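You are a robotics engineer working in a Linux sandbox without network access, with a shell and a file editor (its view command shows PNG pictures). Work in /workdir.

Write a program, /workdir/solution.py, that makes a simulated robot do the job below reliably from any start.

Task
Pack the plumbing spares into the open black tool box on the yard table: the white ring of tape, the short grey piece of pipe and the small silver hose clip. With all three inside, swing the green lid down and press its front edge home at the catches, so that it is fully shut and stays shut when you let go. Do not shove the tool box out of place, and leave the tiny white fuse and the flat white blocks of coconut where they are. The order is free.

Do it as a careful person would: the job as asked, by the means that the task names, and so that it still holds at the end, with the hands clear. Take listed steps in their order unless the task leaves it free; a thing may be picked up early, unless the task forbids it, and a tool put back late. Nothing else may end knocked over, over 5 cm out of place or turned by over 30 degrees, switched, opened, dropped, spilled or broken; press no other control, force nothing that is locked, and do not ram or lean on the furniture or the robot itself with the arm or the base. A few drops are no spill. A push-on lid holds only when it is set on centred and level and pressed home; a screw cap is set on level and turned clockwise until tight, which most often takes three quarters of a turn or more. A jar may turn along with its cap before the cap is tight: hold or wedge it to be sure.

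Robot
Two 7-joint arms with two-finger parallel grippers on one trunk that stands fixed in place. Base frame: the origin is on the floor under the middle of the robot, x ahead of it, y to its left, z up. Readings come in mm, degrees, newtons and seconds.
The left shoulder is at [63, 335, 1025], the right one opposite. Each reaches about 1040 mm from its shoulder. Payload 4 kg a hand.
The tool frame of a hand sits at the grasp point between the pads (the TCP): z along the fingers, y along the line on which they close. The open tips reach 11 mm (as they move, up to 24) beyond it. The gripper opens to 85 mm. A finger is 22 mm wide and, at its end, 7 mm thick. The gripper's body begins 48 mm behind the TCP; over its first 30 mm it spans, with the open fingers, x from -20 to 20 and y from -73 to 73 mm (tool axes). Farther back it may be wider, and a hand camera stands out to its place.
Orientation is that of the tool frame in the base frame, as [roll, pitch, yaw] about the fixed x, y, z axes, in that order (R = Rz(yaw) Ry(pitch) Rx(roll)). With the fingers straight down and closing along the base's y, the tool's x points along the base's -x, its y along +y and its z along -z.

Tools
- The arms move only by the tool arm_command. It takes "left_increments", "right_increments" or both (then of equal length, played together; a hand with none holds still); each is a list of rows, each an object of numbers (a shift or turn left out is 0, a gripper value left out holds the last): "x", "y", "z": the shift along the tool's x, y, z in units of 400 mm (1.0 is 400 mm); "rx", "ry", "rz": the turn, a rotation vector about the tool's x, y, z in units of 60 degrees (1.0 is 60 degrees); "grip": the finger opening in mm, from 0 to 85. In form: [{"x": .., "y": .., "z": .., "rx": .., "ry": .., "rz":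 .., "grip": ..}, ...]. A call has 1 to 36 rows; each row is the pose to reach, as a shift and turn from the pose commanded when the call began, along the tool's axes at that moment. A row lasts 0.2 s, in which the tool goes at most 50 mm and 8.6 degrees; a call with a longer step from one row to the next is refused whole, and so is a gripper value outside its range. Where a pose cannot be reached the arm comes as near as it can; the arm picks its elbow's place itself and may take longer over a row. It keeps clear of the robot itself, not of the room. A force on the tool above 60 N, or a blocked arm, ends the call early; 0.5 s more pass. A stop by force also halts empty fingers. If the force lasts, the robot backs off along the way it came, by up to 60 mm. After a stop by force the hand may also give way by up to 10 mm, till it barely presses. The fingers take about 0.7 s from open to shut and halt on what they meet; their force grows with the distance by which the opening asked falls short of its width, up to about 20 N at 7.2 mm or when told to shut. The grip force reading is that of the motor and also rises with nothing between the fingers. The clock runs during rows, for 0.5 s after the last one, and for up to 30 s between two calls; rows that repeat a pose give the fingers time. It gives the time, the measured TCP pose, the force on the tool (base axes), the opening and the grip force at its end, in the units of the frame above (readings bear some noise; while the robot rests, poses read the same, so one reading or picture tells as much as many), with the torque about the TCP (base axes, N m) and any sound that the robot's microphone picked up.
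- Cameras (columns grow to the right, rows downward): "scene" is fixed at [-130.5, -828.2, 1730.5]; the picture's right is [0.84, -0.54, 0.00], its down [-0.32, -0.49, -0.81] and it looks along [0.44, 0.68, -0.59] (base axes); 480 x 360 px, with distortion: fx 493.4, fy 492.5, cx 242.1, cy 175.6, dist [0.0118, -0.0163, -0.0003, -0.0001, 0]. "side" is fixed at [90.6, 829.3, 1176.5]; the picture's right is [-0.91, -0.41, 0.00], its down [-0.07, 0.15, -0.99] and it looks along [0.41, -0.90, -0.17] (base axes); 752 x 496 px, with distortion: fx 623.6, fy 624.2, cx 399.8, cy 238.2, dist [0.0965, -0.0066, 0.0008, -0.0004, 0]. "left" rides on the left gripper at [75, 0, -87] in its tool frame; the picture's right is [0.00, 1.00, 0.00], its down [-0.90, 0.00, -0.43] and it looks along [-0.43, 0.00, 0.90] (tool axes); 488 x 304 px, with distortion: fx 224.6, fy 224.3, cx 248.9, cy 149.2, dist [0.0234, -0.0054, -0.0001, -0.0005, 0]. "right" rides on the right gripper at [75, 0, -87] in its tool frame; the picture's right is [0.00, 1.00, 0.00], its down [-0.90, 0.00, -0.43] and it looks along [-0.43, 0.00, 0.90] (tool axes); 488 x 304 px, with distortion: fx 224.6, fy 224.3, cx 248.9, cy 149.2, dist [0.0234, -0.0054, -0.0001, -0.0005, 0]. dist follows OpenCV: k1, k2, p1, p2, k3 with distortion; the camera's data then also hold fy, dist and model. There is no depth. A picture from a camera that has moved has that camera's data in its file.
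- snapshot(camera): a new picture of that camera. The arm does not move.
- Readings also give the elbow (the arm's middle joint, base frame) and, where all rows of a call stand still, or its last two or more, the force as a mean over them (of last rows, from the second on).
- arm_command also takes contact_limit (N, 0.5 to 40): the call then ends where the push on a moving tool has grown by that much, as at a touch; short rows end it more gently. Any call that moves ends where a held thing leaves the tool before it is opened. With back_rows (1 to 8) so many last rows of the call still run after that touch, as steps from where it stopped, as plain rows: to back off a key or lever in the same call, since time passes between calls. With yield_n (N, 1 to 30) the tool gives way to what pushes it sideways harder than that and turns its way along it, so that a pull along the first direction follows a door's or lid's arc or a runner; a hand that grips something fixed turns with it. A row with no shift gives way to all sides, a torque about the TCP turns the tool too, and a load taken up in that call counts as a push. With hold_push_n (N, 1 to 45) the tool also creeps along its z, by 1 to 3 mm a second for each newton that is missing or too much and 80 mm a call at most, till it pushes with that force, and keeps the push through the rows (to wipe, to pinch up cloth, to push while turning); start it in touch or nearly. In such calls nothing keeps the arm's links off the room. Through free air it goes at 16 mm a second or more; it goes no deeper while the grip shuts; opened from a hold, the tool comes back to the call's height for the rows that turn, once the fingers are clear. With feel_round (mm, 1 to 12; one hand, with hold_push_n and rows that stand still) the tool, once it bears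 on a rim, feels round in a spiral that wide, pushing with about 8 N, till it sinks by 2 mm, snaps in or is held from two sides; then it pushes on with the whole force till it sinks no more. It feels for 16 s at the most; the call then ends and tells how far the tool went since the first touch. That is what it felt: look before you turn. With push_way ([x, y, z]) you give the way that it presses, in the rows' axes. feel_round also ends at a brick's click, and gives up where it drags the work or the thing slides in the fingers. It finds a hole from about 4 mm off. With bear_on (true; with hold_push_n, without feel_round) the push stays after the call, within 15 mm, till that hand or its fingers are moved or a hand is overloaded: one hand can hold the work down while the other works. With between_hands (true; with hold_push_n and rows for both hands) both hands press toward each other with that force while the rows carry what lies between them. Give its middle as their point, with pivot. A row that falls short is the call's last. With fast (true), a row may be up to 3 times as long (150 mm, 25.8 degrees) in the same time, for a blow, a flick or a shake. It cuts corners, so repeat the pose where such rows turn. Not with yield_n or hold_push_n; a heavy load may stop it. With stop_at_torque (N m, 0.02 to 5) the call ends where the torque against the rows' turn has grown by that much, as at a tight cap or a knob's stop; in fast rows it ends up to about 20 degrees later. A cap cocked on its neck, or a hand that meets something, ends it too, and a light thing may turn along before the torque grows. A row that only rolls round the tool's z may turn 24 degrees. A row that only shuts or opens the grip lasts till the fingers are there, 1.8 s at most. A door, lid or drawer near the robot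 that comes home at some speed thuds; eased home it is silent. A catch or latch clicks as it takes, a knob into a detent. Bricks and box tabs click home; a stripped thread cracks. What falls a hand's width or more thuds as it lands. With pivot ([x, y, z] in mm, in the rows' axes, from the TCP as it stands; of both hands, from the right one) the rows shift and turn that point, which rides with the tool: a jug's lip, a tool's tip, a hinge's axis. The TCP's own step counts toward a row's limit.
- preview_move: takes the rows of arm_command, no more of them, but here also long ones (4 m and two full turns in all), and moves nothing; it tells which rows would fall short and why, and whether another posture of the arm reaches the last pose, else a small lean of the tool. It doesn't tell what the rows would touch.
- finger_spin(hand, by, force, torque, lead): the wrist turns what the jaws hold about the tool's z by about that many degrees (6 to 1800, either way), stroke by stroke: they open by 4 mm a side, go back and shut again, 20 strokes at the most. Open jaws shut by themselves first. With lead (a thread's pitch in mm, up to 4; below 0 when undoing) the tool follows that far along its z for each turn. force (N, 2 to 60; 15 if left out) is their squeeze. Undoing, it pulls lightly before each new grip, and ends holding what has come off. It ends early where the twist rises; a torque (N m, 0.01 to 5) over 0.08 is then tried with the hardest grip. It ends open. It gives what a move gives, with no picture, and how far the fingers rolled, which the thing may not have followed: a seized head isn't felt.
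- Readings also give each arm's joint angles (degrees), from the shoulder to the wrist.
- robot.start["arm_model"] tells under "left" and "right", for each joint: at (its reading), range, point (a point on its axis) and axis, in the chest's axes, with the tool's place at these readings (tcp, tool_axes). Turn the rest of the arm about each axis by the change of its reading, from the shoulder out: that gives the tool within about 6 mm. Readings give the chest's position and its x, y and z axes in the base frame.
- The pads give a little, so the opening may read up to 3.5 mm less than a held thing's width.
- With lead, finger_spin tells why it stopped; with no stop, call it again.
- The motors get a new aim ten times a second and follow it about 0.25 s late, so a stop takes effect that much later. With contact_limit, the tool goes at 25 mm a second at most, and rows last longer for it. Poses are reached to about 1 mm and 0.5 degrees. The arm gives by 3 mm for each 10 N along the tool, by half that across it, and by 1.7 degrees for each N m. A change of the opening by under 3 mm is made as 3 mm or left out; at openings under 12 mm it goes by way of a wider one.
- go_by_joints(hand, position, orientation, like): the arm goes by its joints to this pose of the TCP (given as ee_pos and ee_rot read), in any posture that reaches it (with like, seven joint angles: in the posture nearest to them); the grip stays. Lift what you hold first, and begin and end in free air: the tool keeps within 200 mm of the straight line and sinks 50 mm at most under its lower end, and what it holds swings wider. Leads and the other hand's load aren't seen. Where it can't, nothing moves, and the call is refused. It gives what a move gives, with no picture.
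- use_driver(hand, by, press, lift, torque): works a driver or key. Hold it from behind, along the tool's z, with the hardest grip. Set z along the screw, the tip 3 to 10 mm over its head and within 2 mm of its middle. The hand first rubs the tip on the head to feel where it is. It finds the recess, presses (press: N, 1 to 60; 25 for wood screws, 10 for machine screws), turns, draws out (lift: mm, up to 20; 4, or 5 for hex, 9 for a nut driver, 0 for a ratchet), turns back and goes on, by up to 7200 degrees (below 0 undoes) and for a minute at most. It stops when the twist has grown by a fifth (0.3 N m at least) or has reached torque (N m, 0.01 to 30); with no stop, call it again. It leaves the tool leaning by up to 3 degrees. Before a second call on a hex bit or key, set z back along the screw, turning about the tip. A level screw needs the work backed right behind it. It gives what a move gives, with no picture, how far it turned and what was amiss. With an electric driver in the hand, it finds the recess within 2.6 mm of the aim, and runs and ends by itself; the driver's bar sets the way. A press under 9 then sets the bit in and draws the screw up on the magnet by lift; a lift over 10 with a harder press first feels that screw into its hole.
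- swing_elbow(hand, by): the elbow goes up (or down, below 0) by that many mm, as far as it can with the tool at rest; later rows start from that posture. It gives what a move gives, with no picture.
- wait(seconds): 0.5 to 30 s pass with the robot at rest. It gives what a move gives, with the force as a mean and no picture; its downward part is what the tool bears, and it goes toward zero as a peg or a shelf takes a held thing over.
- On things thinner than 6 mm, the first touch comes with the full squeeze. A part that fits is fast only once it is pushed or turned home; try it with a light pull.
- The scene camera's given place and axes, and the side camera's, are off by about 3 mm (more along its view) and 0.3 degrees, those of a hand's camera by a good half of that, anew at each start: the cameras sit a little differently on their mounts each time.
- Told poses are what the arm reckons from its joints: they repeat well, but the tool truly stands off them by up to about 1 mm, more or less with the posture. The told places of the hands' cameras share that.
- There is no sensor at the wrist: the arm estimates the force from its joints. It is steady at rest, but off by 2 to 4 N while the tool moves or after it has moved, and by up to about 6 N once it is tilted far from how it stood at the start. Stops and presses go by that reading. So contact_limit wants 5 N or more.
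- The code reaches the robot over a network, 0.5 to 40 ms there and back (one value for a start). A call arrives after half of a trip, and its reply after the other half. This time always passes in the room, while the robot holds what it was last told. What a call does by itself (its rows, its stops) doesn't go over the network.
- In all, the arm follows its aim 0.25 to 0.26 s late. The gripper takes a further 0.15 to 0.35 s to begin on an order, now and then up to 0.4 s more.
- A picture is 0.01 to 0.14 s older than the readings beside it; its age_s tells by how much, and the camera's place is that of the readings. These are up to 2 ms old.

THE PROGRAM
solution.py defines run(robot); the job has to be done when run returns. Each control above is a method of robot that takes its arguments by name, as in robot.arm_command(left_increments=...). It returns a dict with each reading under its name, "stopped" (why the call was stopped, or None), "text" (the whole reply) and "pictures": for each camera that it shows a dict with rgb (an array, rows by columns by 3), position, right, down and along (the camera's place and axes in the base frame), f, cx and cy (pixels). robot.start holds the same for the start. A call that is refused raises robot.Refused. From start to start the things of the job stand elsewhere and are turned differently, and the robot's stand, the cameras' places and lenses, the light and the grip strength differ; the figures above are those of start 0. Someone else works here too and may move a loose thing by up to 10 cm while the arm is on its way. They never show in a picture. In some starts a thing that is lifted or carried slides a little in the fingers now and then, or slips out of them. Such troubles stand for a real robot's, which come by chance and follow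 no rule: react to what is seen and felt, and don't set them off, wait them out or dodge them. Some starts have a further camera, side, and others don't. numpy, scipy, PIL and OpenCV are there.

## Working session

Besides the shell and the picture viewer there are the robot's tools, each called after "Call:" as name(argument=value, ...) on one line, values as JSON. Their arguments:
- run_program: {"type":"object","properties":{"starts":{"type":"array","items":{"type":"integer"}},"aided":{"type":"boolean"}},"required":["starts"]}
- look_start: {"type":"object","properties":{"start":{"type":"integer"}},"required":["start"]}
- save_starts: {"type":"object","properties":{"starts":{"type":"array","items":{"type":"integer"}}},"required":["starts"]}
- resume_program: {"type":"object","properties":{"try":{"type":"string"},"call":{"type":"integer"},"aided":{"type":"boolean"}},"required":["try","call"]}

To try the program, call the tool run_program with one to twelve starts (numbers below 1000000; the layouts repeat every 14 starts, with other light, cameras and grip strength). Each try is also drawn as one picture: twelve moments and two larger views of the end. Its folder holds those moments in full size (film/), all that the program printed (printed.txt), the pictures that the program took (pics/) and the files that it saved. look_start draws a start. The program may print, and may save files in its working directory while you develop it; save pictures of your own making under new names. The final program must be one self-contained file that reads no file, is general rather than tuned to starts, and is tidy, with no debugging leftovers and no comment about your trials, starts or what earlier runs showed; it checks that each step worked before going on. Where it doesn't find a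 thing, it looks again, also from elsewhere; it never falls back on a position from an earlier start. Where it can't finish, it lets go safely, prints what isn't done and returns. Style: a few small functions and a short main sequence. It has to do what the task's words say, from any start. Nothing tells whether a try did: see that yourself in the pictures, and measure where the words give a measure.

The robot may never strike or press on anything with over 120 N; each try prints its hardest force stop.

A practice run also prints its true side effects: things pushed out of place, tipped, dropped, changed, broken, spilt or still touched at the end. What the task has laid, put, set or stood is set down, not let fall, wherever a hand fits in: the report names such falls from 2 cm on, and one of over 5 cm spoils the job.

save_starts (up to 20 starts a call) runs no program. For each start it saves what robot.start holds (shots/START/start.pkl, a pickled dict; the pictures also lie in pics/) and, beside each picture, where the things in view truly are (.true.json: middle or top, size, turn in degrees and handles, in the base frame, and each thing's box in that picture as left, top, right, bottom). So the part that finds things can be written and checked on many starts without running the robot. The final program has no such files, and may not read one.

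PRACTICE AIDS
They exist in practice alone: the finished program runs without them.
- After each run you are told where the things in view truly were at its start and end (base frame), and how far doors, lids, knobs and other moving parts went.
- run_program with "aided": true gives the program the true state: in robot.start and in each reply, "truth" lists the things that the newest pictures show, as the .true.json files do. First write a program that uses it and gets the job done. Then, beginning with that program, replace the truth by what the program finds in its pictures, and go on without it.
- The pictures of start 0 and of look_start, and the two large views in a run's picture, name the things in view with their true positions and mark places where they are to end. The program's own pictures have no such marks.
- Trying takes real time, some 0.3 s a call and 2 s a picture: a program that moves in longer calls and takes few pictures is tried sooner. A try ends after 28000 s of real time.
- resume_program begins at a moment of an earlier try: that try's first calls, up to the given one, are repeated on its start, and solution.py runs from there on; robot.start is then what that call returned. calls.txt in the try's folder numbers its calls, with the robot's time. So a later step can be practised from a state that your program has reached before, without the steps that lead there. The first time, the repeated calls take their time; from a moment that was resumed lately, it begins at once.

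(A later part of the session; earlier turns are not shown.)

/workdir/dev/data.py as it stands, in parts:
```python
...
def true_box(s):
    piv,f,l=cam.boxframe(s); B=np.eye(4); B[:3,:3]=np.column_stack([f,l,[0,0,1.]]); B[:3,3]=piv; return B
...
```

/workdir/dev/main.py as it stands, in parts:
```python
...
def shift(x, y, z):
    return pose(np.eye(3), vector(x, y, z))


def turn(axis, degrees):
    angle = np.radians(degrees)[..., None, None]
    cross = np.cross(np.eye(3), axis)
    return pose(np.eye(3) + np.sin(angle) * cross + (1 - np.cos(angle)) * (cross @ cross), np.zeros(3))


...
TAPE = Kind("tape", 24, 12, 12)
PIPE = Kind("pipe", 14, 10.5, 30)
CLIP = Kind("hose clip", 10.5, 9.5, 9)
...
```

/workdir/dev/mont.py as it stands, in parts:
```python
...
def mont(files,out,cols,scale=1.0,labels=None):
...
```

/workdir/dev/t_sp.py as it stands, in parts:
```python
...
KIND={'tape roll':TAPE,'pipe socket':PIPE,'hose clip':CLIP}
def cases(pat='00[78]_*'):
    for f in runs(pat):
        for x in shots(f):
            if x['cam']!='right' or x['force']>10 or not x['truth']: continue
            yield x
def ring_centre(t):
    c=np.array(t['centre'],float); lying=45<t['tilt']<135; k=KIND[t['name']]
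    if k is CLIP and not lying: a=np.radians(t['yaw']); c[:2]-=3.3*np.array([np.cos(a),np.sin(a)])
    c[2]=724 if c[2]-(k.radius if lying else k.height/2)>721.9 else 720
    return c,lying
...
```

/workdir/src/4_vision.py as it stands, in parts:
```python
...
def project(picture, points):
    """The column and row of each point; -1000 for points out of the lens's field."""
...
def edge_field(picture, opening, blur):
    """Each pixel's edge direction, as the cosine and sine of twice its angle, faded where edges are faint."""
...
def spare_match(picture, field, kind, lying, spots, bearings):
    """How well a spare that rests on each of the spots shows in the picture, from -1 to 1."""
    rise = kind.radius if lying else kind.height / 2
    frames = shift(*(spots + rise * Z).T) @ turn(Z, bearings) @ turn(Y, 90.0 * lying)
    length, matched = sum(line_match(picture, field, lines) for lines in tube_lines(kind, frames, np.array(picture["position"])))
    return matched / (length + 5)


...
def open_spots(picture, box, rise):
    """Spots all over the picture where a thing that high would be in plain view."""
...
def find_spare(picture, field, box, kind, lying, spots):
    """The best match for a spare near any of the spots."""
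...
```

```bash
cd /workdir; cat src/4_vision.py
```

```text
# ---------------------------------------------------------------- finding the box

def corners(low, high, taper=0):
    bits = np.array([(i & 1, i >> 1 & 1, i >> 2) for i in range(8)])
    return np.where(bits, high, low) + taper * (1 - bits[:, 2:]) * (1 - 2 * bits) * (1, 1, 0)


# Each edge of a six-sided solid: its two corners, and a further corner of each of its two faces.
EDGES = np.array([(i, i ^ a, i ^ b, i ^ c) for a, b, c in ((1, 2, 4), (2, 1, 4), (4, 1, 2))
                  for i in range(8) if not i & a])
BOX_SOLID = corners((4.5, -198.5, -124), (209, 198.5, -5), taper=6), np.repeat([0, 0, 10], 4)
LID_SOLID = corners((4.5, -197.5, 0), (207.5, 197.5, 54)), np.array([0, 0, 13, 13] * 2 + [9] * 4)


def project(picture, points):
    """The column and row of each point; -1000 for points out of the lens's field."""
    local = (points - picture["position"]) @ np.transpose([picture["right"], picture["down"], picture["along"]])
    flat = local[..., :2] / np.maximum(local[..., 2:], 1)
    spread = (flat ** 2).sum(-1, keepdims=True)
    k1, k2 = picture["dist"][:2]
    pixels = flat * (1 + k1 * spread + k2 * spread ** 2) * (picture["f"], picture["fy"]) + (picture["cx"], picture["cy"])
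    return np.where((local[..., 2:] > 1) & (spread < 2), pixels, -1000)


def sample(image, pixels):
    """The image's values at the pixels; NaN outside it."""
    places = np.float32(pixels).reshape(-1, pixels.shape[-2], 2)
    values = [cv2.remap(image, part, None, cv2.INTER_LINEAR, borderValue=[np.nan] * 4)
              for part in np.array_split(places, len(places) // 30000 + 1)]
    return np.concatenate(values).reshape(pixels.shape[:-1] + image.shape[2:])


def shades(picture, blur):
    """How dark and how green each pixel is, on scales that exposure and colour cast only offset."""
    red, green, blue = cv2.split(cv2.GaussianBlur(np.float32(picture["rgb"]), (0, 0), blur) + 25)
    return cv2.merge([-np.log(red + green + blue), np.log(green / red)])


def outline_steps(picture, image, frames, solid, span):
    """The image's step from `span` pixels outside to as far inside, along a solid's outline in each frame."""
    points, rounding = solid
    first, second = points[EDGES[:, 0]], points[EDGES[:, 1]]
    eye = carried(np.linalg.inv(frames), np.array([picture["position"]]))
    normal = unit(np.cross(first - eye, second - eye))
    side = np.sign(((points[EDGES[:, 2:]] - first[:, None]) * normal[:, :, None]).sum(-1)).mean(-1, keepdims=True)
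    along = first[:, None] + (second - first)[:, None] * np.linspace(0.06, 0.94, 14)[:, None]
    inset = rounding[:, None] * (np.abs(normal).sum(-1, keepdims=True) - 1)
    reach = np.linalg.norm(along - eye[:, None], axis=-1, keepdims=True) * span / picture["f"]
    inner, outer = (sample(image, project(picture, carried(frames[:, None], along + (side * normal)[:, :, None]
                                                           * (inset[:, :, None] + offset)))) for offset in (reach, -reach))
    return np.nan_to_num(inner - outer), np.linalg.norm(second - first, axis=-1) / 400


def box_match(views, boxes, span, lid_angle=LID_OPEN):
    """How well the outlines of a dark box and its green lid show in the views, for each pose."""
    total = 0
    for picture, image in views:
        steps, lengths = outline_steps(picture, image, boxes, BOX_SOLID, span)
        total += np.tanh(np.maximum(steps[..., 0], 0) / 1.0).mean(-1) @ lengths
        steps, lengths = outline_steps(picture, image, lid_frame(boxes, lid_angle), LID_SOLID, span)
        total += np.tanh(np.maximum(steps, 0) / (1.2, 0.3)).mean(-2) @ (0.5, 1) @ lengths
    return total / len(views)


def box_frames(values):
    """Frames of the box from rows of its middle's x and y, the hinge's height and its heading."""
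    x, y, z, heading = np.transpose(values)
    return shift(x, y, z) @ turn(Z, heading) @ shift(-106, 0, 0)


def fit_box(pictures, samples, spans):
    """The best pose of the box near the samples, refined from coarse to fine, and how well it matches."""
    for span in spans:
        views = [(picture, shades(picture, span / 2)) for picture in pictures]
        best, cost = evolve(lambda s: -box_match(views, box_frames(s), span), samples,
                            np.array([2.5, 2.5, 1.5, 0.7]) * span, 16, size=40, keep=4)
        samples = best[None]
    return best, -cost


def search_box(pictures):
    """The pose of the box, looked for all over the table."""
    views = [(picture, shades(picture, 7)) for picture in pictures]
    samples = RNG.uniform((480, -200, 800, 0), (900, 320, 890, 360), (12, 500, 4))
    matches = np.concatenate([box_match(views, box_frames(part), 14) for part in samples])
    samples = samples.reshape(-1, 4)[np.argsort(-matches)[:120]]
    quarters = samples[:, 3] // 90
    fits = [fit_box(pictures, samples[quarters == quarter], (12, 6, 3)) for quarter in np.unique(quarters)]
    return max(fits, key=lambda fit: fit[1])


# ---------------------------------------------------------------- finding the spares

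Spare = namedtuple("Spare", "kind spot bearing lying match")
WORK_AREA = (220, -330), (950, 420)


def edge_field(picture, opening, blur):
    """Each pixel's edge direction, as the cosine and sine of twice its angle, faded where edges are faint."""
    red, green, blue = cv2.split(np.log(cv2.GaussianBlur(np.float32(picture["rgb"]), (0, 0), blur) + 20))
    channels = cv2.merge([(red + green + blue) / 3, blue - red])
    dx, dy = cv2.Sobel(channels, -1, 1, 0, scale=blur / 8), cv2.Sobel(channels, -1, 0, 1, scale=blur / 8)
    tensor = cv2.merge([(dy * dy - dx * dx).sum(-1), (-2 * dx * dy).sum(-1), (dx * dx + dy * dy).sum(-1)])
    tensor = cv2.GaussianBlur(tensor, (0, 0), 0.6 * blur)
    field = tensor[..., :2] / (tensor[..., 2:] + 0.018 ** 2)
    fingertips = project(picture, carried(camera_tool(picture), vector(11, [-opening / 2, opening / 2], tip_reach(opening))))
    (left, top), (right, _) = fingertips.astype(int)
    field[top - 3:, :left + 3] = field[top - 3:, right - 3:] = field[top + 70:] = 0
    return field


def camera_tool(picture):
    """The pose of the tool that a hand's camera rides on."""
    axes = np.transpose([-np.array(picture["down"]), picture["right"], picture["along"]])
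    return pose(axes, picture["position"]) @ turn(Y, 25.4) @ shift(*-CAMERA)


def line_match(picture, field, lines):
    """The length of the lines in the picture, and how much of it runs along edges."""
    pixels = project(picture, lines)
    run = np.diff(pixels, axis=-2)
    length = np.clip(np.linalg.norm(run, axis=-1), 1e-6, 30)
    doubled = vector(run[..., 0] ** 2 - run[..., 1] ** 2, 2 * run[..., 0] * run[..., 1]) / length[..., None]
    edges = np.nan_to_num(sample(field, pixels[..., 1:, :] - run / 2))
    return np.stack([length.sum(-1), (edges * doubled).sum((-1, -2))])


def tube_lines(kind, frames, eye):
    """The bore's mouth and the outline of a tube along each frame's z, as seen from the eye."""
    local = carried(np.linalg.inv(frames), eye[None])[:, 0]
    facing = frames @ turn(Z, np.degrees(np.arctan2(local[:, 1], local[:, 0])))
    facing[:, :3, 2] *= np.sign(local[:, 2:])
    angles = np.radians(np.r_[np.linspace(-90, 270, 17), 270, 270, np.linspace(270, 450, 7), 90, 90, 90])
    heights = np.r_[[3] * 17, 1, -1, [-3] * 7, -1, 1, 3] * kind.height / 6
    circle = vector(np.cos(angles), np.sin(angles), 0)
    return [carried(facing, circle * radius + heights[:, None] * Z)[:, :count]
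            for radius, count in ((kind.bore, 17), (kind.radius, None))]


def spare_match(picture, field, kind, lying, spots, bearings):
    """How well a spare that rests on each of the spots shows in the picture, from -1 to 1."""
    rise = kind.radius if lying else kind.height / 2
    frames = shift(*(spots + rise * Z).T) @ turn(Z, bearings) @ turn(Y, 90.0 * lying)
    length, matched = sum(line_match(picture, field, lines) for lines in tube_lines(kind, frames, np.array(picture["position"])))
    return matched / (length + 5)


def hidden(blocks, eye, points):
    """Whether a block stands between the eye and each point."""
    found = np.zeros(len(points), bool)
    for inverse, half in blocks:
        origin = carried(inverse, eye[None])
        faces = (np.array([[-half], [half]]) - origin) / (carried(inverse, points) - origin + 1e-9)
        found |= np.maximum(faces.min(0).max(-1), 0) < np.minimum(faces.max(0).min(-1), 1)
    return found


def in_box(box, points):
    across, along, _ = carried(np.linalg.inv(box), points).T
    return (across > 0) & (across < BOX_FRONT) & (np.abs(along) < BOX_END)


def resting(box, places):
    """The spots at these x and y, on the table or on the box's floor."""
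    spots = vector(places[:, 0], places[:, 1], table_height(box))
    return spots + in_box(box, spots)[:, None] * (BOX_HEIGHT + BOX_FLOOR) * Z


def open_spots(picture, box, rise):
    """Spots all over the picture where a thing that high would be in plain view."""
    height, width = picture["rgb"].shape[:2]
    columns, rows = np.mgrid[0:width:3, 0:0.7 * height:3].reshape(2, -1)
    rays = vector((columns - picture["cx"]) / picture["f"], (rows - picture["cy"]) / picture["fy"], 1)
    rays = rays @ [picture["right"], picture["down"], picture["along"]]
    rays, eye = rays[unit(rays)[:, 2] < -0.45], np.array(picture["position"])
    spots = resting(box, eye + rays * (table_height(box) + rise - eye[2]) / rays[:, 2:])
    spots = spots[np.all((spots[:, :2] > WORK_AREA[0]) & (spots[:, :2] < WORK_AREA[1]), -1)]
    return spots[~hidden(box_blocks(box, LID_OPEN), eye, spots + rise * Z)]


def find_spare(picture, field, box, kind, lying, spots):
    """The best match for a spare near any of the spots."""
    def cost(samples):
        return -spare_match(picture, field, kind, lying, resting(box, samples), samples[:, 2])

    bearings = np.arange(0, 180, 20) if lying else [0]
    samples = np.concatenate([vector(spots[:, 0], spots[:, 1], bearing) for bearing in bearings])
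    costs = np.concatenate([cost(part) for part in np.array_split(samples, len(bearings))])
    best, lowest = evolve(cost, samples[np.argsort(costs)[:30]], np.array([2.5, 2.5, 10 * lying]), 6, size=120, keep=20)
    return Spare(kind, resting(box, best[None])[0], best[2], lying, -lowest)
```

```bash
cd /workdir; cat dev/aided2.py dev/rec.py dev/data.py dev/build.sh dev/t_sp.py dev/t_sp2.py
```

```text
import sys; sys.path.insert(0,'/workdir/dev')
from main import *
from rec import Rec
np.set_printoptions(precision=1,suppress=True,linewidth=200)
NAME={TAPE:'tape roll',PIPE:'pipe socket',CLIP:'hose clip'}
def true_box(r):
    L=r.truth['tool box lid']; ax=unit(np.array(L['axis'])); yaw=np.radians(r.truth['tool box']['yaw']); ax=unit(ax-np.array([np.cos(yaw),np.sin(yaw),0]))
    f=np.cross(Z,ax); return pose(np.column_stack([f,np.cross(Z,f),Z]),L['pivot'])
def clutter(r,skip):
    B=[]
    for n,t in list(r.truth.items())+list(r.coco.items()):
        if n!=skip and 'size' in t and n!='tool box':
            h=np.array(t['size'])/2; B.append(block(shift(*t['centre'])@turn(Z,t['yaw']),-h,h))
    return B
def job(r):
    d=Driver(r); arm=d.arm; d.park_left_arm(); box=true_box(r)
    B=room_blocks(box)+box_blocks(box,105); H=hand_spheres(85)
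    near=carried(box,vector([0,206],0,0))[:,0].min()
    d.picture('scene')
    for x,y in((near-130,60),(near-130,-90)):
        st=plan_stroke(arm,d.joints,*look_shape(vector(x,y,720),330,B),B,H); d.travel(st.joints[0],B,H); d.picture()
    taken=[]
    for kind in(TAPE,CLIP,PIPE):
      for attempt in range(4):
        try:
            op=2*kind.radius+18+6*(kind is CLIP); H=hand_spheres(op); t=r.truth[NAME[kind]]; z=720 if distance([block(box,(0,-200,-200),(206,200,0))],np.array([t['centre']]))[0]>0 else 724
            spot=vector(*t['centre'][:2],z); C=clutter(r,NAME[kind])
            g=plan_stroke(arm,d.joints,*grasp_shape(spot,2*kind.radius,t['yaw'] if kind is CLIP else None),B+C,H); (lambda *a:0)(kind.name,'grasp',spot,'%.1f tilt %.0f'%(g.cost,np.degrees(np.arccos(-g.poses[0][2,2]))))
            d.grip(op); d.travel(g.joints[-1],B+C,H); d.picture()
            if np.linalg.norm(np.array(r.truth[NAME[kind]]['centre'][:2])-spot[:2])>3: print('MOVED',r.truth[NAME[kind]]); continue
            d.glide(g.poses[-2:1:-1]); d.picture()
            if np.linalg.norm(np.array(r.truth[NAME[kind]]['centre'][:2])-spot[:2])>3: print('MOVED late',r.truth[NAME[kind]]); d.glide(g.poses[3:]); d.picture(); continue
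            d.glide([g.poses[1]],stride=8,contact_limit=8)
            d.glide([g.poses[0],shift(0,0,-9)@g.poses[0]],stride=2,contact_limit=6)
            drop=(tip_reach(2*kind.radius)-tip_reach(op))*-g.poses[0][2,2]
            (lambda *a:0)('touch err %.1f'%(d.tool[2,3]-(g.poses[0][2,3]-TIP_GAP-drop)))
            d.glide([g.poses[0]]); d.grip(0); w=d.width; d.glide(g.poses[1:]); d.picture()
            if d.width<5: raise Trouble('empty')
            p=plan_stroke(arm,d.joints,*set_down_shape(box,kind,taken,g.poses[0]),B+C,H); (lambda *a:0)('place %.1f'%p.cost,p.poses[0][:3,3],'tilt %.0f'%np.degrees(np.arccos(-p.poses[0][2,2])),'gap %.2f'%arm.gaps(p.joints[1:],B,H)[1].min())
            d.travel(p.joints[-1],B+C,np.r_[H,[(0,0,12,kind.radius+4,15)]],lambda P:(np.maximum(min(spot[1],p.poses[0][1,3])-20-P[...,1],0)/25+(P[...,2]-720)/300).mean(-1)); d.picture()
            if d.glide(p.poses[-2:0:-1]): raise Trouble('stopped')
            d.picture()
            d.glide([p.poses[0],shift(0,0,-8)@p.poses[0]],stride=2.5,contact_limit=6); (lambda *a:0)('floor err %.1f'%(d.tool[2,3]-p.poses[0][2,3]+TIP_GAP),d.width)
            d.glide([shift(0,0,1)@d.tool]); d.grip(op); d.glide(p.poses[1:]); d.picture(); taken.append(p.poses[0][:3,3]); t=r.truth[NAME[kind]]
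            break
        except Trouble as e:
            print('TROUBLE',e); d.picture(); d.picture('scene'); print(r.truth[NAME[kind]])
            if d.tool[2,3]<900: d.glide([shift(0,0,40)@d.tool])
    B0=room_blocks(box)+box_blocks(box,None); H=hand_spheres(FORK)
    w=plan_stroke(arm,d.joints,*swing_shape(box),B0,H,0); print('swing %.1f'%w.cost,r.truth['tool box']['centre']); d.grip(FORK); d.travel(w.joints[0],B,H); d.picture()
    def lid(): d.picture(); (lambda *a:0)('   lid',r.truth['tool box lid']['now'],r.truth['tool box']['centre'])
    d.glide(w.poses[1:4],stride=8,contact_limit=8)
    d.glide(w.poses[4:21],stride=12); lid()
    d.glide(w.poses[21:],stride=4); lid()
    B=room_blocks(box)+box_blocks(box,2); H=hand_spheres(0); d.grip(0)
    for v in (-np.sign(box[1,1])*CATCH,np.sign(box[1,1])*CATCH):
      try:
        w=plan_stroke(arm,d.joints,*press_shape(box,v),room_blocks(box)+box_blocks(box,0),H); d.travel(w.joints[-1],B,H)
        d.glide(w.poses[-2:0:-1])
        d.glide([shift(0,0,-16)@w.poses[0]],stride=2,contact_limit=12); (lambda *a:0)('press z %.1f'%(d.tool[2,3]-w.poses[0][2,3]),'%.1f'%w.cost,d.reply['right_ft_force'])
        d.glide(w.poses[1:]); lid()
      except Trouble as e: print('PRESS',e)
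def run(robot):
    r=Rec(robot,verbose=False)
    try: job(r)
    finally: r.save()
import pickle, numpy as np, time
class Rec:
    """logging proxy round the robot"""
    def __init__(s,robot,verbose=True):
        s._r=robot; s.start=robot.start; s.Refused=robot.Refused; s.log=[('start',{},robot.start)]; s.truth={}; s.coco={}; s.verbose=verbose; s._note(robot.start); s.n=0
    def _note(s,rep):
        for t in rep.get('truth',[]) or []:
            if t['name']=='coconut piece': s.coco[tuple(np.round(np.array(t['centre'])/20))]=t
            else: s.truth[t['name']]=t
    def __getattr__(s,name):
        def f(**kw):
            try: rep=getattr(s._r,name)(**kw)
            except s.Refused as e:
                print('   REFUSED',name,e,{k:np.round(v).tolist() for k,v in kw.items() if k in('position','orientation','like')}); raise
            s.n+=1; s._note(rep); s.log.append((name,kw,rep))
            if 'right_ee_pos' in rep:
                ex={k:v for k,v in rep.items() if not k.startswith(('left_','right_','chest','right joints','left joints','stopped in')) and k not in('text','time','truth','pictures') and v}
                if 'changed by as much' in str(ex.get('stopped')): ex.pop('stopped')
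                dev=''
                if name=='go_by_joints' and kw['hand']=='right':
                    d=np.abs(np.array(rep['right_joint angles'])-kw['like']).max()
                    if d>8: dev='JOINT DEV %.0f'%d
                if s.verbose or ex or dev: print('  [%d] %.0fs'%(s.n,rep['time']),name[:5],rep['right_ee_pos'],'F',rep['right_ft_force'],'w',rep['right_gripper_width'],dev,str(ex)[:200] if ex else '')
            return rep
        return f
    def save(s): pickle.dump(s.log,open('log.pkl','wb'))
import sys,pickle,glob,os; sys.path.insert(0,'/workdir/dev')
import numpy as np
from scipy.spatial.transform import Rotation
import cam
def true_box(s):
    piv,f,l=cam.boxframe(s); B=np.eye(4); B[:3,:3]=np.column_stack([f,l,[0,0,1.]]); B[:3,3]=piv; return B
def runs(pat='00[678]_*'):
    return sorted(f for f in glob.glob('/workdir/runs/'+pat) if os.path.exists(f+'/log.pkl'))
def shots(f):
    """yields dicts: i, cam, pic, tool, width, force, truth(list), known(dict)"""
    L=pickle.load(open(f+'/log.pkl','rb')); last=None; known={}; s=int(f.split('start')[1])
    for i,(n,k,r) in enumerate(L):
        if 'right_ee_pos' in r: last=r
        for t in r.get('truth') or []: known[t['name']]=t
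        for c,p in (r.get('pictures') or {}).items():
            T=np.eye(4); T[:3,:3]=Rotation.from_euler('xyz',last['right_ee_rot'],degrees=True).as_matrix(); T[:3,3]=last['right_ee_pos']
            yield dict(i=i,s=s,cam=c,pic=p,tool=T,width=last['right_gripper_width'],force=last['right_grip_force'],truth=r.get('truth') or [],known=dict(known),run=os.path.basename(f))
#!/bin/bash
cd /workdir; cat src/*.py > dev/main.py
import sys,time; sys.path.insert(0,'/workdir/dev')
from main import *
from data import *
from mont import mont
np.set_printoptions(precision=2,suppress=True,linewidth=200)
KIND={'tape roll':TAPE,'pipe socket':PIPE,'hose clip':CLIP}
def cases(pat='00[78]_*'):
    for f in runs(pat):
        for x in shots(f):
            if x['cam']!='right' or x['force']>10 or not x['truth']: continue
            yield x
def ring_centre(t):
    c=np.array(t['centre'],float); lying=45<t['tilt']<135; k=KIND[t['name']]
    if k is CLIP and not lying: a=np.radians(t['yaw']); c[:2]-=3.3*np.array([np.cos(a),np.sin(a)])
    c[2]=724 if c[2]-(k.radius if lying else k.height/2)>721.9 else 720
    return c,lying
if __name__=='__main__':
    R=[]
    x=next(cases()); print(camera_tool(x['pic'])-x['tool'])
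    for x in cases():
        p=x['pic']; F=edge_field(p,x['width'],0.8)
        for t in x['truth']:
            if t['name'] not in KIND: continue
            k=KIND[t['name']]; c,ly=ring_centre(t); uv=project(p,c[None])[0]
            if not(15<uv[0]<473 and 15<uv[1]<160): continue
            g=np.arange(-6,6.1,0.75); S=(c+vector(g[:,None],g,0)).reshape(-1,3)
            best=max(((m.max(),S[m.argmax()]-c) for b in (np.arange(0,180,10.) if ly else [0.]) for m in [spare_match(p,F,k,ly,S,np.full(len(S),b))]),key=lambda a:a[0])
            R.append((list(KIND).index(t['name']),np.linalg.norm(c-p['position']),c[2]>722,ly,best[0],*best[1][:2],x['s'],x['i']))
    R=np.array(R)
    for k in range(3):
        for box in(0,1):
            for lo,hi in((0,190),(190,270),(270,420),(420,900)):
                r=R[(R[:,0]==k)&(R[:,2]==box)&(R[:,1]>=lo)&(R[:,1]<hi)]
                if len(r): print(k,'box' if box else 'tab',lo,len(r),'score',np.percentile(r[:,4],(0,10,50,100)),'err',np.percentile(np.hypot(r[:,5],r[:,6]),(50,90,100)),[tuple(map(int,a[-2:])) for a in r[np.argsort(r[:,4])[:3]]])
    print(R[R[:,3]==1])
from t_sp import *
R=[];IM={}
for n,x in enumerate(cases()):
    if x['known']['tool box lid']['now']<100 or 70<x['width']<80: continue
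    p=x['pic']; F=edge_field(p,x['width'],0.8); box=true_box(x['s'])
    things=[(KIND[t['name']],ring_centre(t)[0]) for t in x['known'].values() if t['name'] in KIND]
    for ki,k in enumerate(KIND.values()):
        for ly in(False,True):
            if ly and n%3: continue
            S=open_spots(p,box,k.radius if ly else k.height/2)
            for kk,c in things: S=S[np.linalg.norm((S-c)[:,:2],axis=1)>kk.radius+k.radius+4]
            if len(S)==0: continue
            r=find_spare(p,F,box,k,ly,S); R.append((ki,ly,r.match,np.linalg.norm(r.spot-p['position'])))
            u,v=project(p,r.spot[None]+5*Z)[0].astype(int); im=np.pad(p['rgb'],((40,40),(40,40),(0,0)))[max(v,0):v+80,max(u,0):u+80,::-1].copy()
            if im.size: IM.setdefault((ki,ly),[]).append((r.match,im,'%.2f %d/%d d%d'%(r.match,x['s'],x['i'],R[-1][3])))
R=np.array(R); ims=[];lab=[]
for key,v in sorted(IM.items()):
    v.sort(key=lambda a:-a[0]); print(key,len(v),np.percentile([a[0] for a in v],(50,90,97,100)))
    ims+=[a[1] for a in v[:12]]; lab+=[a[2] for a in v[:12]]
mont(ims,'/workdir/view/a.png',12,1.6,lab)
```

```bash
cd /workdir; cat dev/drop1.py dev/mont.py dev/crops.py; ls runs/010_start30 runs/010_start30/pics | head -40; cat runs/010_start30/printed.txt | head -40
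```

```text
import sys; sys.path.insert(0,'/workdir/dev')
from aided2 import *
def job(r):
    d=Driver(r); arm=d.arm; d.park_left_arm(); box=true_box(r); rng=np.random.default_rng(int(abs(d.tool[0,3]*10)))
    B=room_blocks(box)+box_blocks(box,105)
    near=carried(box,vector([0,206],0,0))[:,0].min()
    def look(p,reach=300):
        H=hand_spheres(d.width); st=plan_stroke(arm,d.joints,*look_shape(p,reach,B),B,H); d.travel(st.joints[0],B,H); d.picture()
    for y in(60,-90): look(vector(near-130,y,720))
    for kind,inbox in((PIPE,0),(PIPE,0),(CLIP,0),(TAPE,0),(CLIP,0),(PIPE,0),(TAPE,0),(PIPE,1),(CLIP,1),(TAPE,1),(PIPE,1),(CLIP,1)):
        try:
            op=2*kind.radius+22; H=hand_spheres(op); t=r.truth[NAME[kind]]
            if t['centre'][2]<715 or t.get('gone'): continue
            spot=resting(box,np.array([t['centre']]))[0]; C=clutter(r,NAME[kind])
            g=plan_stroke(arm,d.joints,*grasp_shape(spot,2*kind.radius,t['yaw'] if kind is CLIP else None),B+C,H)
            d.grip(op); d.travel(g.joints[-1],B+C,H); d.picture()
            d.glide(g.poses[-2:1:-1]); d.picture()
            if np.linalg.norm(np.array(r.truth[NAME[kind]]['centre'][:2])-spot[:2])>3: d.glide(g.poses[3:]); continue
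            d.glide([g.poses[1]],stride=8,contact_limit=8); d.glide([g.poses[0]],stride=3,contact_limit=6); d.grip(0); d.glide(g.poses[1:]); w=d.width
            if in_box(box,spot[None])[0]: d.glide([shift(0,0,70)@d.tool])
            if inbox: goal=plan_stroke(arm,d.joints,*set_down_shape(box,kind,[],g.poses[0]),B+C,H).joints[-1]
            else:
                P=shift(near-(200 if box[0,0]>0 else 120),rng.uniform(-20,40),rng.uniform(860,1000))
                goal=plan_stroke(arm,d.joints,lambda h,tl:(P@leaning(h,tl),((tl-rng.uniform(15,35))/10)**2),[(-90,90),(10,40)],B,H).joints[0]
            d.travel(goal,B+C,H); at=d.tool[:3,3]; d.grip(op); d.call('wait',seconds=2); old=r.truth[NAME[kind]]
            look(carried(box,vector([106],-np.sign(box[1,1])*50,-120))[0] if inbox else vector(*at[:2],720),330); d.picture('scene'); t=r.truth[NAME[kind]]
            if t is old: t['gone']=1; print(kind.name,'unseen',at); continue
            print(kind.name,'box'*inbox,'w',w,'h %.0f'%(at[2]-740),'went',np.array(t['centre'])-np.r_[at[:2],720],'tilt',t['tilt'])
            if t['centre'][2]>715: look(resting(box,np.array([t['centre']]))[0],230)
        except Trouble as e: print('TROUBLE',kind.name,e,carried(np.linalg.inv(box),spot[None]))
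def run(robot):
    r=Rec(robot,verbose=False)
    try: job(r)
    finally: r.save()
import sys,cv2,numpy as np
def mont(files,out,cols,scale=1.0,labels=None):
    ims=[]
    for i,f in enumerate(files):
        im=cv2.imread(f) if isinstance(f,str) else f
        if im is None: continue
        im=cv2.resize(im,None,fx=scale,fy=scale,interpolation=cv2.INTER_CUBIC if scale>1 else cv2.INTER_AREA)
        l=labels[i] if labels else (f[-28:] if isinstance(f,str) else str(i))
        cv2.putText(im,l,(3,12),0,0.4,(0,255,255),1)
        ims.append(im)
    h=max(i.shape[0] for i in ims);w=max(i.shape[1] for i in ims)
    rows=(len(ims)+cols-1)//cols
    M=np.zeros((rows*h,cols*w,3),np.uint8)
    for k,im in enumerate(ims):
        M[(k//cols)*h:(k//cols)*h+im.shape[0],(k%cols)*w:(k%cols)*w+im.shape[1]]=im
    cv2.imwrite(out,M)
if __name__=='__main__':
    mont(sys.argv[4:],sys.argv[1],int(sys.argv[2]),float(sys.argv[3]))
import sys; sys.path.insert(0,'/workdir/dev')
from main import *
from data import *
from mont import mont
def rect(p,c,z,half=32,k=2):
    g=np.arange(-half,half,1/k); P=vector(c[0]-g[:,None],c[1]-g[None],z)
    return np.uint8(np.nan_to_num(sample(np.float32(p['rgb']),project(p,P))))[:,:,::-1].copy()
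if __name__=='__main__':
    name=sys.argv[1]; ims=[];lab=[]
    for f in runs('00[78]_*'):
        n=0
        for x in shots(f):
            if x['cam'] not in('right',) or x['force']>10: continue
            for t in x['truth']:
                if t['name']==name and t['foot_top_z'][0]<722 and n<6:
                    uv=project(x['pic'],np.array([t['centre']]))[0]
                    if uv[1]>165 or uv[1]<8 or not 8<uv[0]<480: continue
                    if n in(3,) and np.linalg.norm(np.subtract(t['centre'],x['tool'][:3,3]))>125: continue
                    ims.append(rect(x['pic'],t['centre'],t['foot_top_z'][1])); lab.append('%d d%d'%(x['s'],np.linalg.norm(np.subtract(t['centre'],x['pic']['position'])))); n+=1
    mont(ims,'/workdir/view/a.png',12,1,lab)
runs/010_start30:
calls.txt
film
film.png
log.pkl
pics
printed.txt
solution.py

runs/010_start30/pics:
000_left.json
000_left.png
000_right.json
000_right.png
000_scene.json
000_scene.png
000_side.json
000_side.png
007_right.json
007_right.png
013_right.json
013_right.png
021_right.json
021_right.png
023_right.json
023_right.png
041_right.json
041_right.png
042_scene.json
042_scene.png
047_right.json
047_right.png
055_right.json
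055_right.png
057_right.json
057_right.png
076_right.json
076_right.png
077_scene.json
077_scene.png
  [16] 26s go_by [429.1, -29.3, 842.5] F [-1.1, -1.4, -0.8] w 50.4 JOINT DEV 9 
  [28] 38s arm_c [351.6, -4.7, 875.9] F [-1.1, -0.7, -1.5] w 49.7  {'heard': 'thud'}
pipe  w 27.9 h 136 went [-3.6 20.6 13. ] tilt 90
  [57] 74s arm_c [352.2, 33.2, 943.5] F [0.9, -0.5, -1.8] w 50.8  {'heard': 'thud'}
  [58] 76s wait [352.2, 33.2, 943.5] F [1.0, -0.4, -1.9] w 50.8  {'heard': 'thud, thud'}
pipe  w 25.6 h 204 went [ 379.8 -499.2 -707. ] tilt 90
  [81] 110s arm_c [351.7, -10.3, 975.9] F [0.4, -0.5, -0.7] w 43.2  {'heard': 'thud'}
hose clip  w 28.3 h 236 went [  5.3 160.4   4. ] tilt 180
  [110] 145s arm_c [351.9, 18.0, 996.8] F [0.7, -1.1, -1.8] w 70.9  {'heard': 'thud'}
tape  w 48.0 h 257 went [-36.  -23.9   6. ] tilt 180
  [139] 177s arm_c [352.0, -14.9, 879.8] F [0.4, 0.3, -1.1] w 43.6  {'heard': 'thud'}
hose clip  w 21.6 h 140 went [28.7 -9.2  4. ] tilt 0
  [168] 208s arm_c [352.1, 3.5, 891.2] F [1.2, -0.3, -1.3] w 70.9  {'heard': 'thud'}
tape  w 48.0 h 152 went [23.  12.6  6. ] tilt 180
  [211] 270s arm_c [645.4, 5.2, 922.9] F [1.0, -0.1, -0.5] w 70.5  {'heard': 'thud'}
tape box w 47.6 h 183 went [ 1.7 -0.2 10. ] tilt 180
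  [245] 330s arm_c [669.1, -10.4, 926.7] F [1.4, -0.7, -1.7] w 43.6  {'heard': 'thud'}
hose clip box w 21.6 h 187 went [ 73.9 -43.5   8. ] tilt 180
```

View /workdir/start0/pics/000_scene.png

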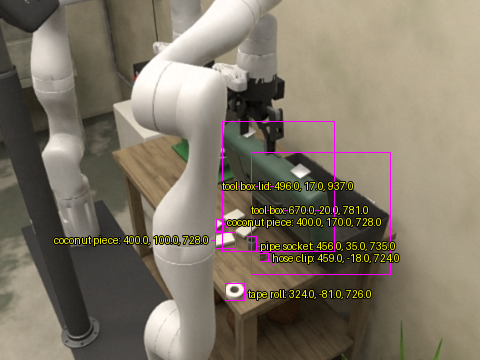

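View /workdir/start0/pics/000_right.png

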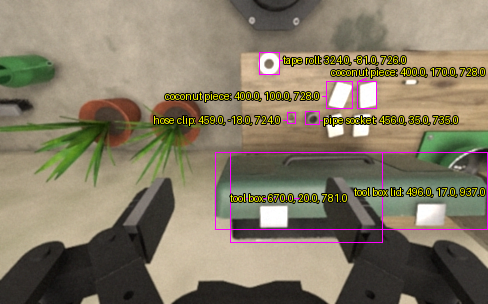

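```bash
cd /workdir; bash dev/build.sh; cat > dev/t_ly.py <<'E'
from t_sp import *
ims=[];lab=[]
for x in cases('01*'):
    p=x['pic']
    for t in x['truth']:
        if t['name'] in KIND and 20<t['tilt']<160 and t['centre'][2]>715:
            u,v=project(p,np.array([t['centre']]))[0].astype(int)
            if not(5<u<483 and 5<v<175): continue
            im=np.pad(p['rgb'],((40,40),(40,40),(0,0)))[v:v+80,u:u+80,::-1].copy()
            ims.append(im); lab.append('%d/%d t%d d%d'%(x['s'],x['i'],t['tilt'],np.linalg.norm(np.subtract(t['centre'],p['position']))))
print(len(ims))
ims=ims[::2][:72];lab=lab[::2][:72]
mont(ims,'/workdir/view/a.png',12,1.6,lab)
E
cd dev; python t_ly.py; cat ../runs/010_start3[14789]/printed.txt | grep -v heard
```

```text
132
pipe  w 27.5 h 235 went [159.5 -21.6  13. ] tilt 90
pipe  w 37.5 h 224 went [ 66.4 110.3  13. ] tilt 90
hose clip  w 21.5 h 134 went [ 30.  -14.6   4. ] tilt 0
tape  w 44.5 h 149 went [0.9 0.7 6. ] tilt 0
hose clip  w 28.8 h 145 went [  7.7 158.7  13. ] tilt 123
pipe  w 39.2 h 243 went [157.2 -57.9  13. ] tilt 90
tape  w 48.0 h 204 went [-0.8 10.5  6. ] tilt 0
pipe box w 38.0 h 184 went [ 49.  133.2  17. ] tilt 90
TROUBLE hose clip the hand does not fit or reach there [[-203.8   84.9 -124. ]]
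tape box w 46.5 h 186 went [ 1.6  4.3 10. ] tilt 0
pipe box w 25.5 h 186 went [ 3.1  9.3 29. ] tilt 90
TROUBLE hose clip the hand does not fit or reach there [[-203.8   84.9 -124. ]]
pipe  w 27.8 h 139 went [ 80.  145.4  13. ] tilt 90
pipe  w 30.0 h 194 went [ 2.9 34.3 13. ] tilt 90
hose clip  w 21.5 h 162 went [  -8.2 -217.  -716. ] tilt 180
tape  w 47.7 h 159 went [ 74.6 -69.1   6. ] tilt 180
pipe  w 30.0 h 175 went [22.7 17.5 13. ] tilt 90
tape  w 44.4 h 200 went [-78.4  95.5   6. ] tilt 0
pipe box w 39.2 h 184 went [65.1 10.9 17. ] tilt 90
tape box w 47.7 h 183 went [ 5.2 -3.  10. ] tilt 0
pipe box w 30.0 h 187 went [  47.5 -102.6   17. ] tilt 90
pipe  w 27.2 h 251 went [-49.9  70.6  13. ] tilt 90
pipe  w 30.0 h 128 went [ 27.9 -28.3  13. ] tilt 90
tape  w 46.0 h 232 went [61.7  4.1  6. ] tilt 180
hose clip  w 21.6 h 175 went [ 4.  -9.3  4. ] tilt 0
pipe  w 30.0 h 158 went [-53.2  27.5  13. ] tilt 90
tape  w 48.0 h 136 went [  18.   -55.6 -714. ] tilt 0
pipe box w 39.6 h 186 went [ 15.5 163.8  17. ] tilt 90
hose clip box w 21.6 h 186 went [33.5 41.2  8. ] tilt 180
pipe box w 26.0 h 184 went [-67.7  20.4  17. ] tilt 90
hose clip box w 21.6 h 186 went [ 5.8 -6.1  8. ] tilt 0
pipe  w 26.7 h 125 went [-32.5 171.   13. ] tilt 90
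  [54] 63s go_by [487.7, 107.1, 853.5] F [2.1, 0.1, -3.1] w 0.0 JOINT DEV 10 {'stopped': 'stopped (right hand): the held thing left the tool; the commanded pose is now the measured one', 'stopped (right hand)': 'the held thing left the tool; the commanded pose is now the measu
TROUBLE pipe the arm was stopped on its way: stopped (right hand): the held thing left the tool; the commanded pose is now the measured one [[ 359.   33. -124.]]
hose clip  w 21.6 h 164 went [11.3  5.5  4. ] tilt 0
tape  w 46.8 h 234 went [ 22.6 -35.    6. ] tilt 0
hose clip  w 21.6 h 236 went [-20.3  11.4   4. ] tilt 180
pipe  w 38.7 h 232 went [45.6 68.8 13. ] tilt 90
tape  w 46.5 h 149 went [17.9  1.8  6. ] tilt 0
pipe box w 25.5 h 189 went [ 21.8 -48.3  17. ] tilt 90
hose clip box w 21.6 h 187 went [-51.7 131.4   8. ] tilt 0
tape box w 48.0 h 188 went [-0.6 11.9 10. ] tilt 0
TROUBLE pipe the hand does not fit or reach there [[ 130.  171. -120.]]
TROUBLE hose clip the hand does not fit or reach there [[ 187.   11. -120.]]
  [32] 34s arm_c [444.5, 19.8, 840.4] F [-0.3, -1.0, 0.0] w 0.0  {'stopped': 'stopped in row 7 (right hand): the held thing left the tool; the commanded pose is now the measured one'}
pipe  w 0.0 h 213 went [26.5 33.3 15. ] tilt 0
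hose clip  w 21.4 h 233 went [  8.  -11.1   4. ] tilt 180
tape  w 47.6 h 236 went [ 75.  -30.4   6. ] tilt 0
hose clip  w 21.1 h 248 went [-249.3   -2.  -660. ] tilt 90
pipe  w 26.5 h 128 went [-37.1  36.8  13. ] tilt 90
tape  w 48.0 h 153 went [-24.3  24.7   6. ] tilt 0
pipe box w 37.8 h 185 went [38. 78. 17.] tilt 90
  [238] 282s arm_c [397.0, 21.0, 837.1] F [0.4, 0.0, -1.0] w 29.2  {'stopped': 'stopped in row 7 (right hand): the held thing left the tool; the commanded pose is now the measured one'}
tape box w 29.2 h 182 went [-216.7    2.8    6. ] tilt 0
pipe box w 38.6 h 185 went [64.8 55.4 19. ] tilt 0
```

View /workdir/view/a.png

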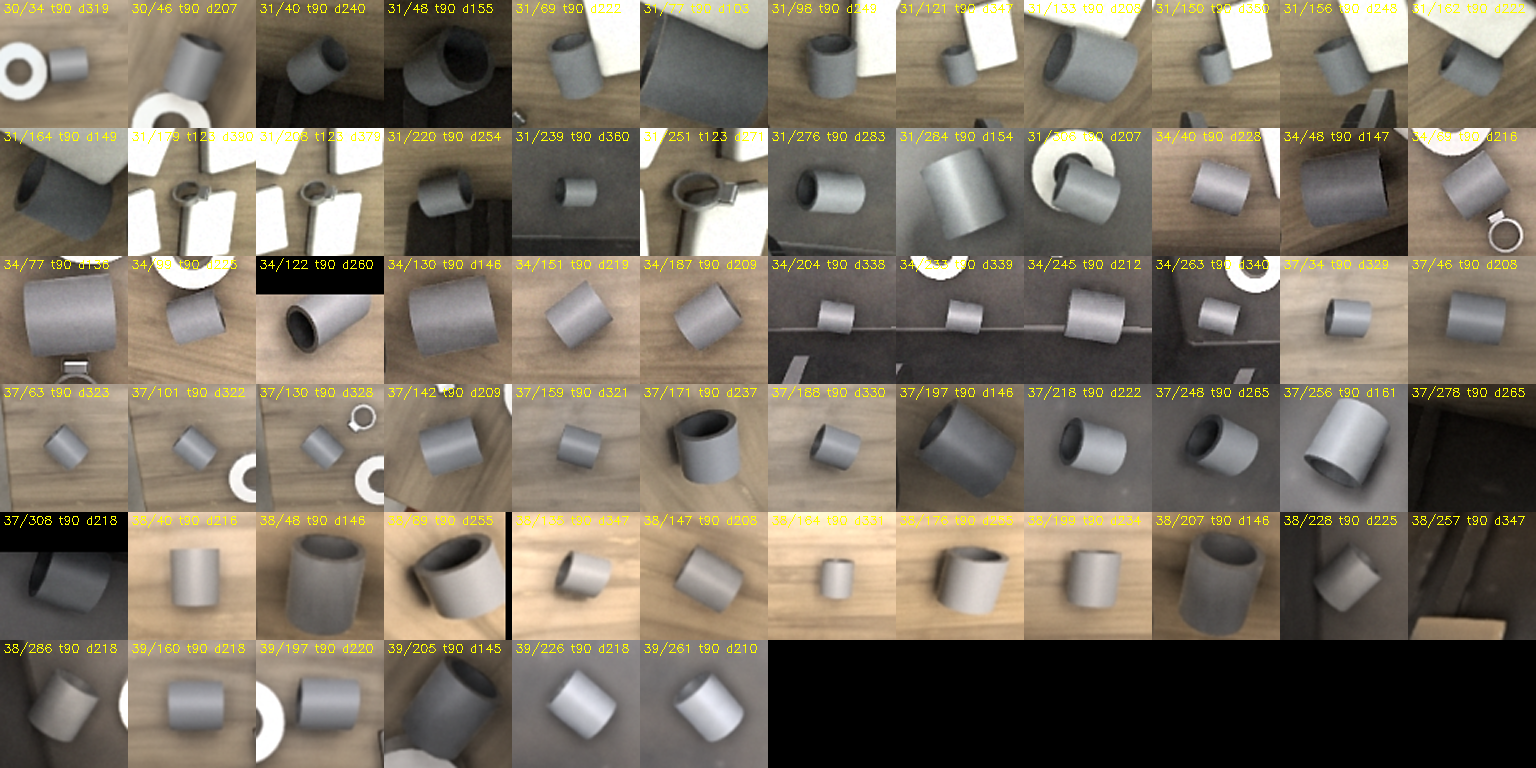

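```bash
cd /workdir/dev; cat > t_feat.py <<'E'
from t_sp import *
import pickle
def frames_of(kind,lying,spots,bearings):
    rise = kind.radius if lying else kind.height / 2
    return shift(*(spots + rise * Z).T) @ turn(Z, bearings) @ turn(Y, 90.0 * lying)
def peaks(p,F,box,k,ly,S,n):
    bs=np.arange(0,180,20) if ly else [0]
    M=np.array([spare_match(p,F,k,ly,S,np.full(len(S),float(b))) for b in bs]).max(0); out=[]
    for _ in range(n):
        i=M.argmax()
        if M[i]<0.25: break
        d=np.linalg.norm((S-S[i])[:,:2],axis=1); out.append(find_spare(p,F,box,k,ly,S[d<5])); M[d<22]=-1
    return out
if __name__=='__main__':
  part=int(sys.argv[1]); R=[]
  for n,x in enumerate(cases('0[01]*')):
    if n%2!=part: continue
    if x['s']>0 and x['run'][:3]<'006' or x['run'][:3]<'006': continue
    if x['known']['tool box lid']['now']<100 or 73<x['width']<80: continue
    p=x['pic']; F=edge_field(p,x['width'],0.8); box=true_box(x['s'])
    things={KIND[t['name']]:(*ring_centre(t),t) for t in x['truth'] if t['name'] in KIND and t['centre'][2]>715}
    for k,ly in((TAPE,0),(PIPE,0),(CLIP,0),(PIPE,1)):
        S=open_spots(p,box,k.radius if ly else k.height/2)
        if len(S)==0: continue
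        if k in things:
            c,tl,t=things[k]; d=np.linalg.norm((S-c)[:,:2],axis=1)
            flat=abs(t['centre'][2]-c[2]-(k.radius if tl else k.height/2))<2.5 and min(t['tilt']%90,90-t['tilt']%90)<8
            if (d<6).any() and d.min()<3 and flat and (k is PIPE or not tl): R.append((x['run'],x['i'],'true' if tl==ly else 'other',find_spare(p,F,box,k,bool(ly),S[d<6]),c))
            S=S[d>k.radius+12]
        if len(S):
            for r in peaks(p,F,box,k,bool(ly),S,4):
                if k not in things or np.linalg.norm((r.spot-things[k][0])[:2])>k.radius+8: R.append((x['run'],x['i'],'false',r,None))
  pickle.dump(R,open('/tmp/feat%d.pkl'%part,'wb')); print(len(R))
E
export OMP_NUM_THREADS=1 OPENBLAS_NUM_THREADS=1; time (python t_feat.py 0 & python t_feat.py 1; wait)
```

```text
Traceback (most recent call last):
Traceback (most recent call last):
  File "/workdir/dev/t_feat.py", line 16, in <module>
    for n,x in enumerate(cases('0[01]*')):
               ~~~~~~~~~^^^^^^^^^^^^^^^^^
  File "/workdir/dev/t_sp.py", line 9, in cases
    for x in shots(f):
             ~~~~~^^^
  File "/workdir/dev/data.py", line 12, in shots
    for i,(n,k,r) in enumerate(L):
          ^^^^^^^
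  File "/workdir/dev/t_feat.py", line 16, in <module>
    for n,x in enumerate(cases('0[01]*')):
               ~~~~~~~~~^^^^^^^^^^^^^^^^^
  File "/workdir/dev/t_sp.py", line 9, in cases
    for x in shots(f):
             ~~~~~^^^
ValueError: too many values to unpack (expected 3)
  File "/workdir/dev/data.py", line 12, in shots
    for i,(n,k,r) in enumerate(L):
          ^^^^^^^
ValueError: too many values to unpack (expected 3)

real	0m0.383s
user	0m0.551s
sys	0m0.081s
```

```bash
cd /workdir/dev; sed -i "s/if os.path.exists(f+'\/log.pkl'))/if os.path.exists(f+'\/log.pkl') and os.path.basename(f)>'006')/" data.py; export OMP_NUM_THREADS=1 OPENBLAS_NUM_THREADS=1; time (python t_feat.py 0 & python t_feat.py 1; wait)
```

```text
3791
3904
real	3m14.898s
user	5m54.918s
sys	0m27.672s
```

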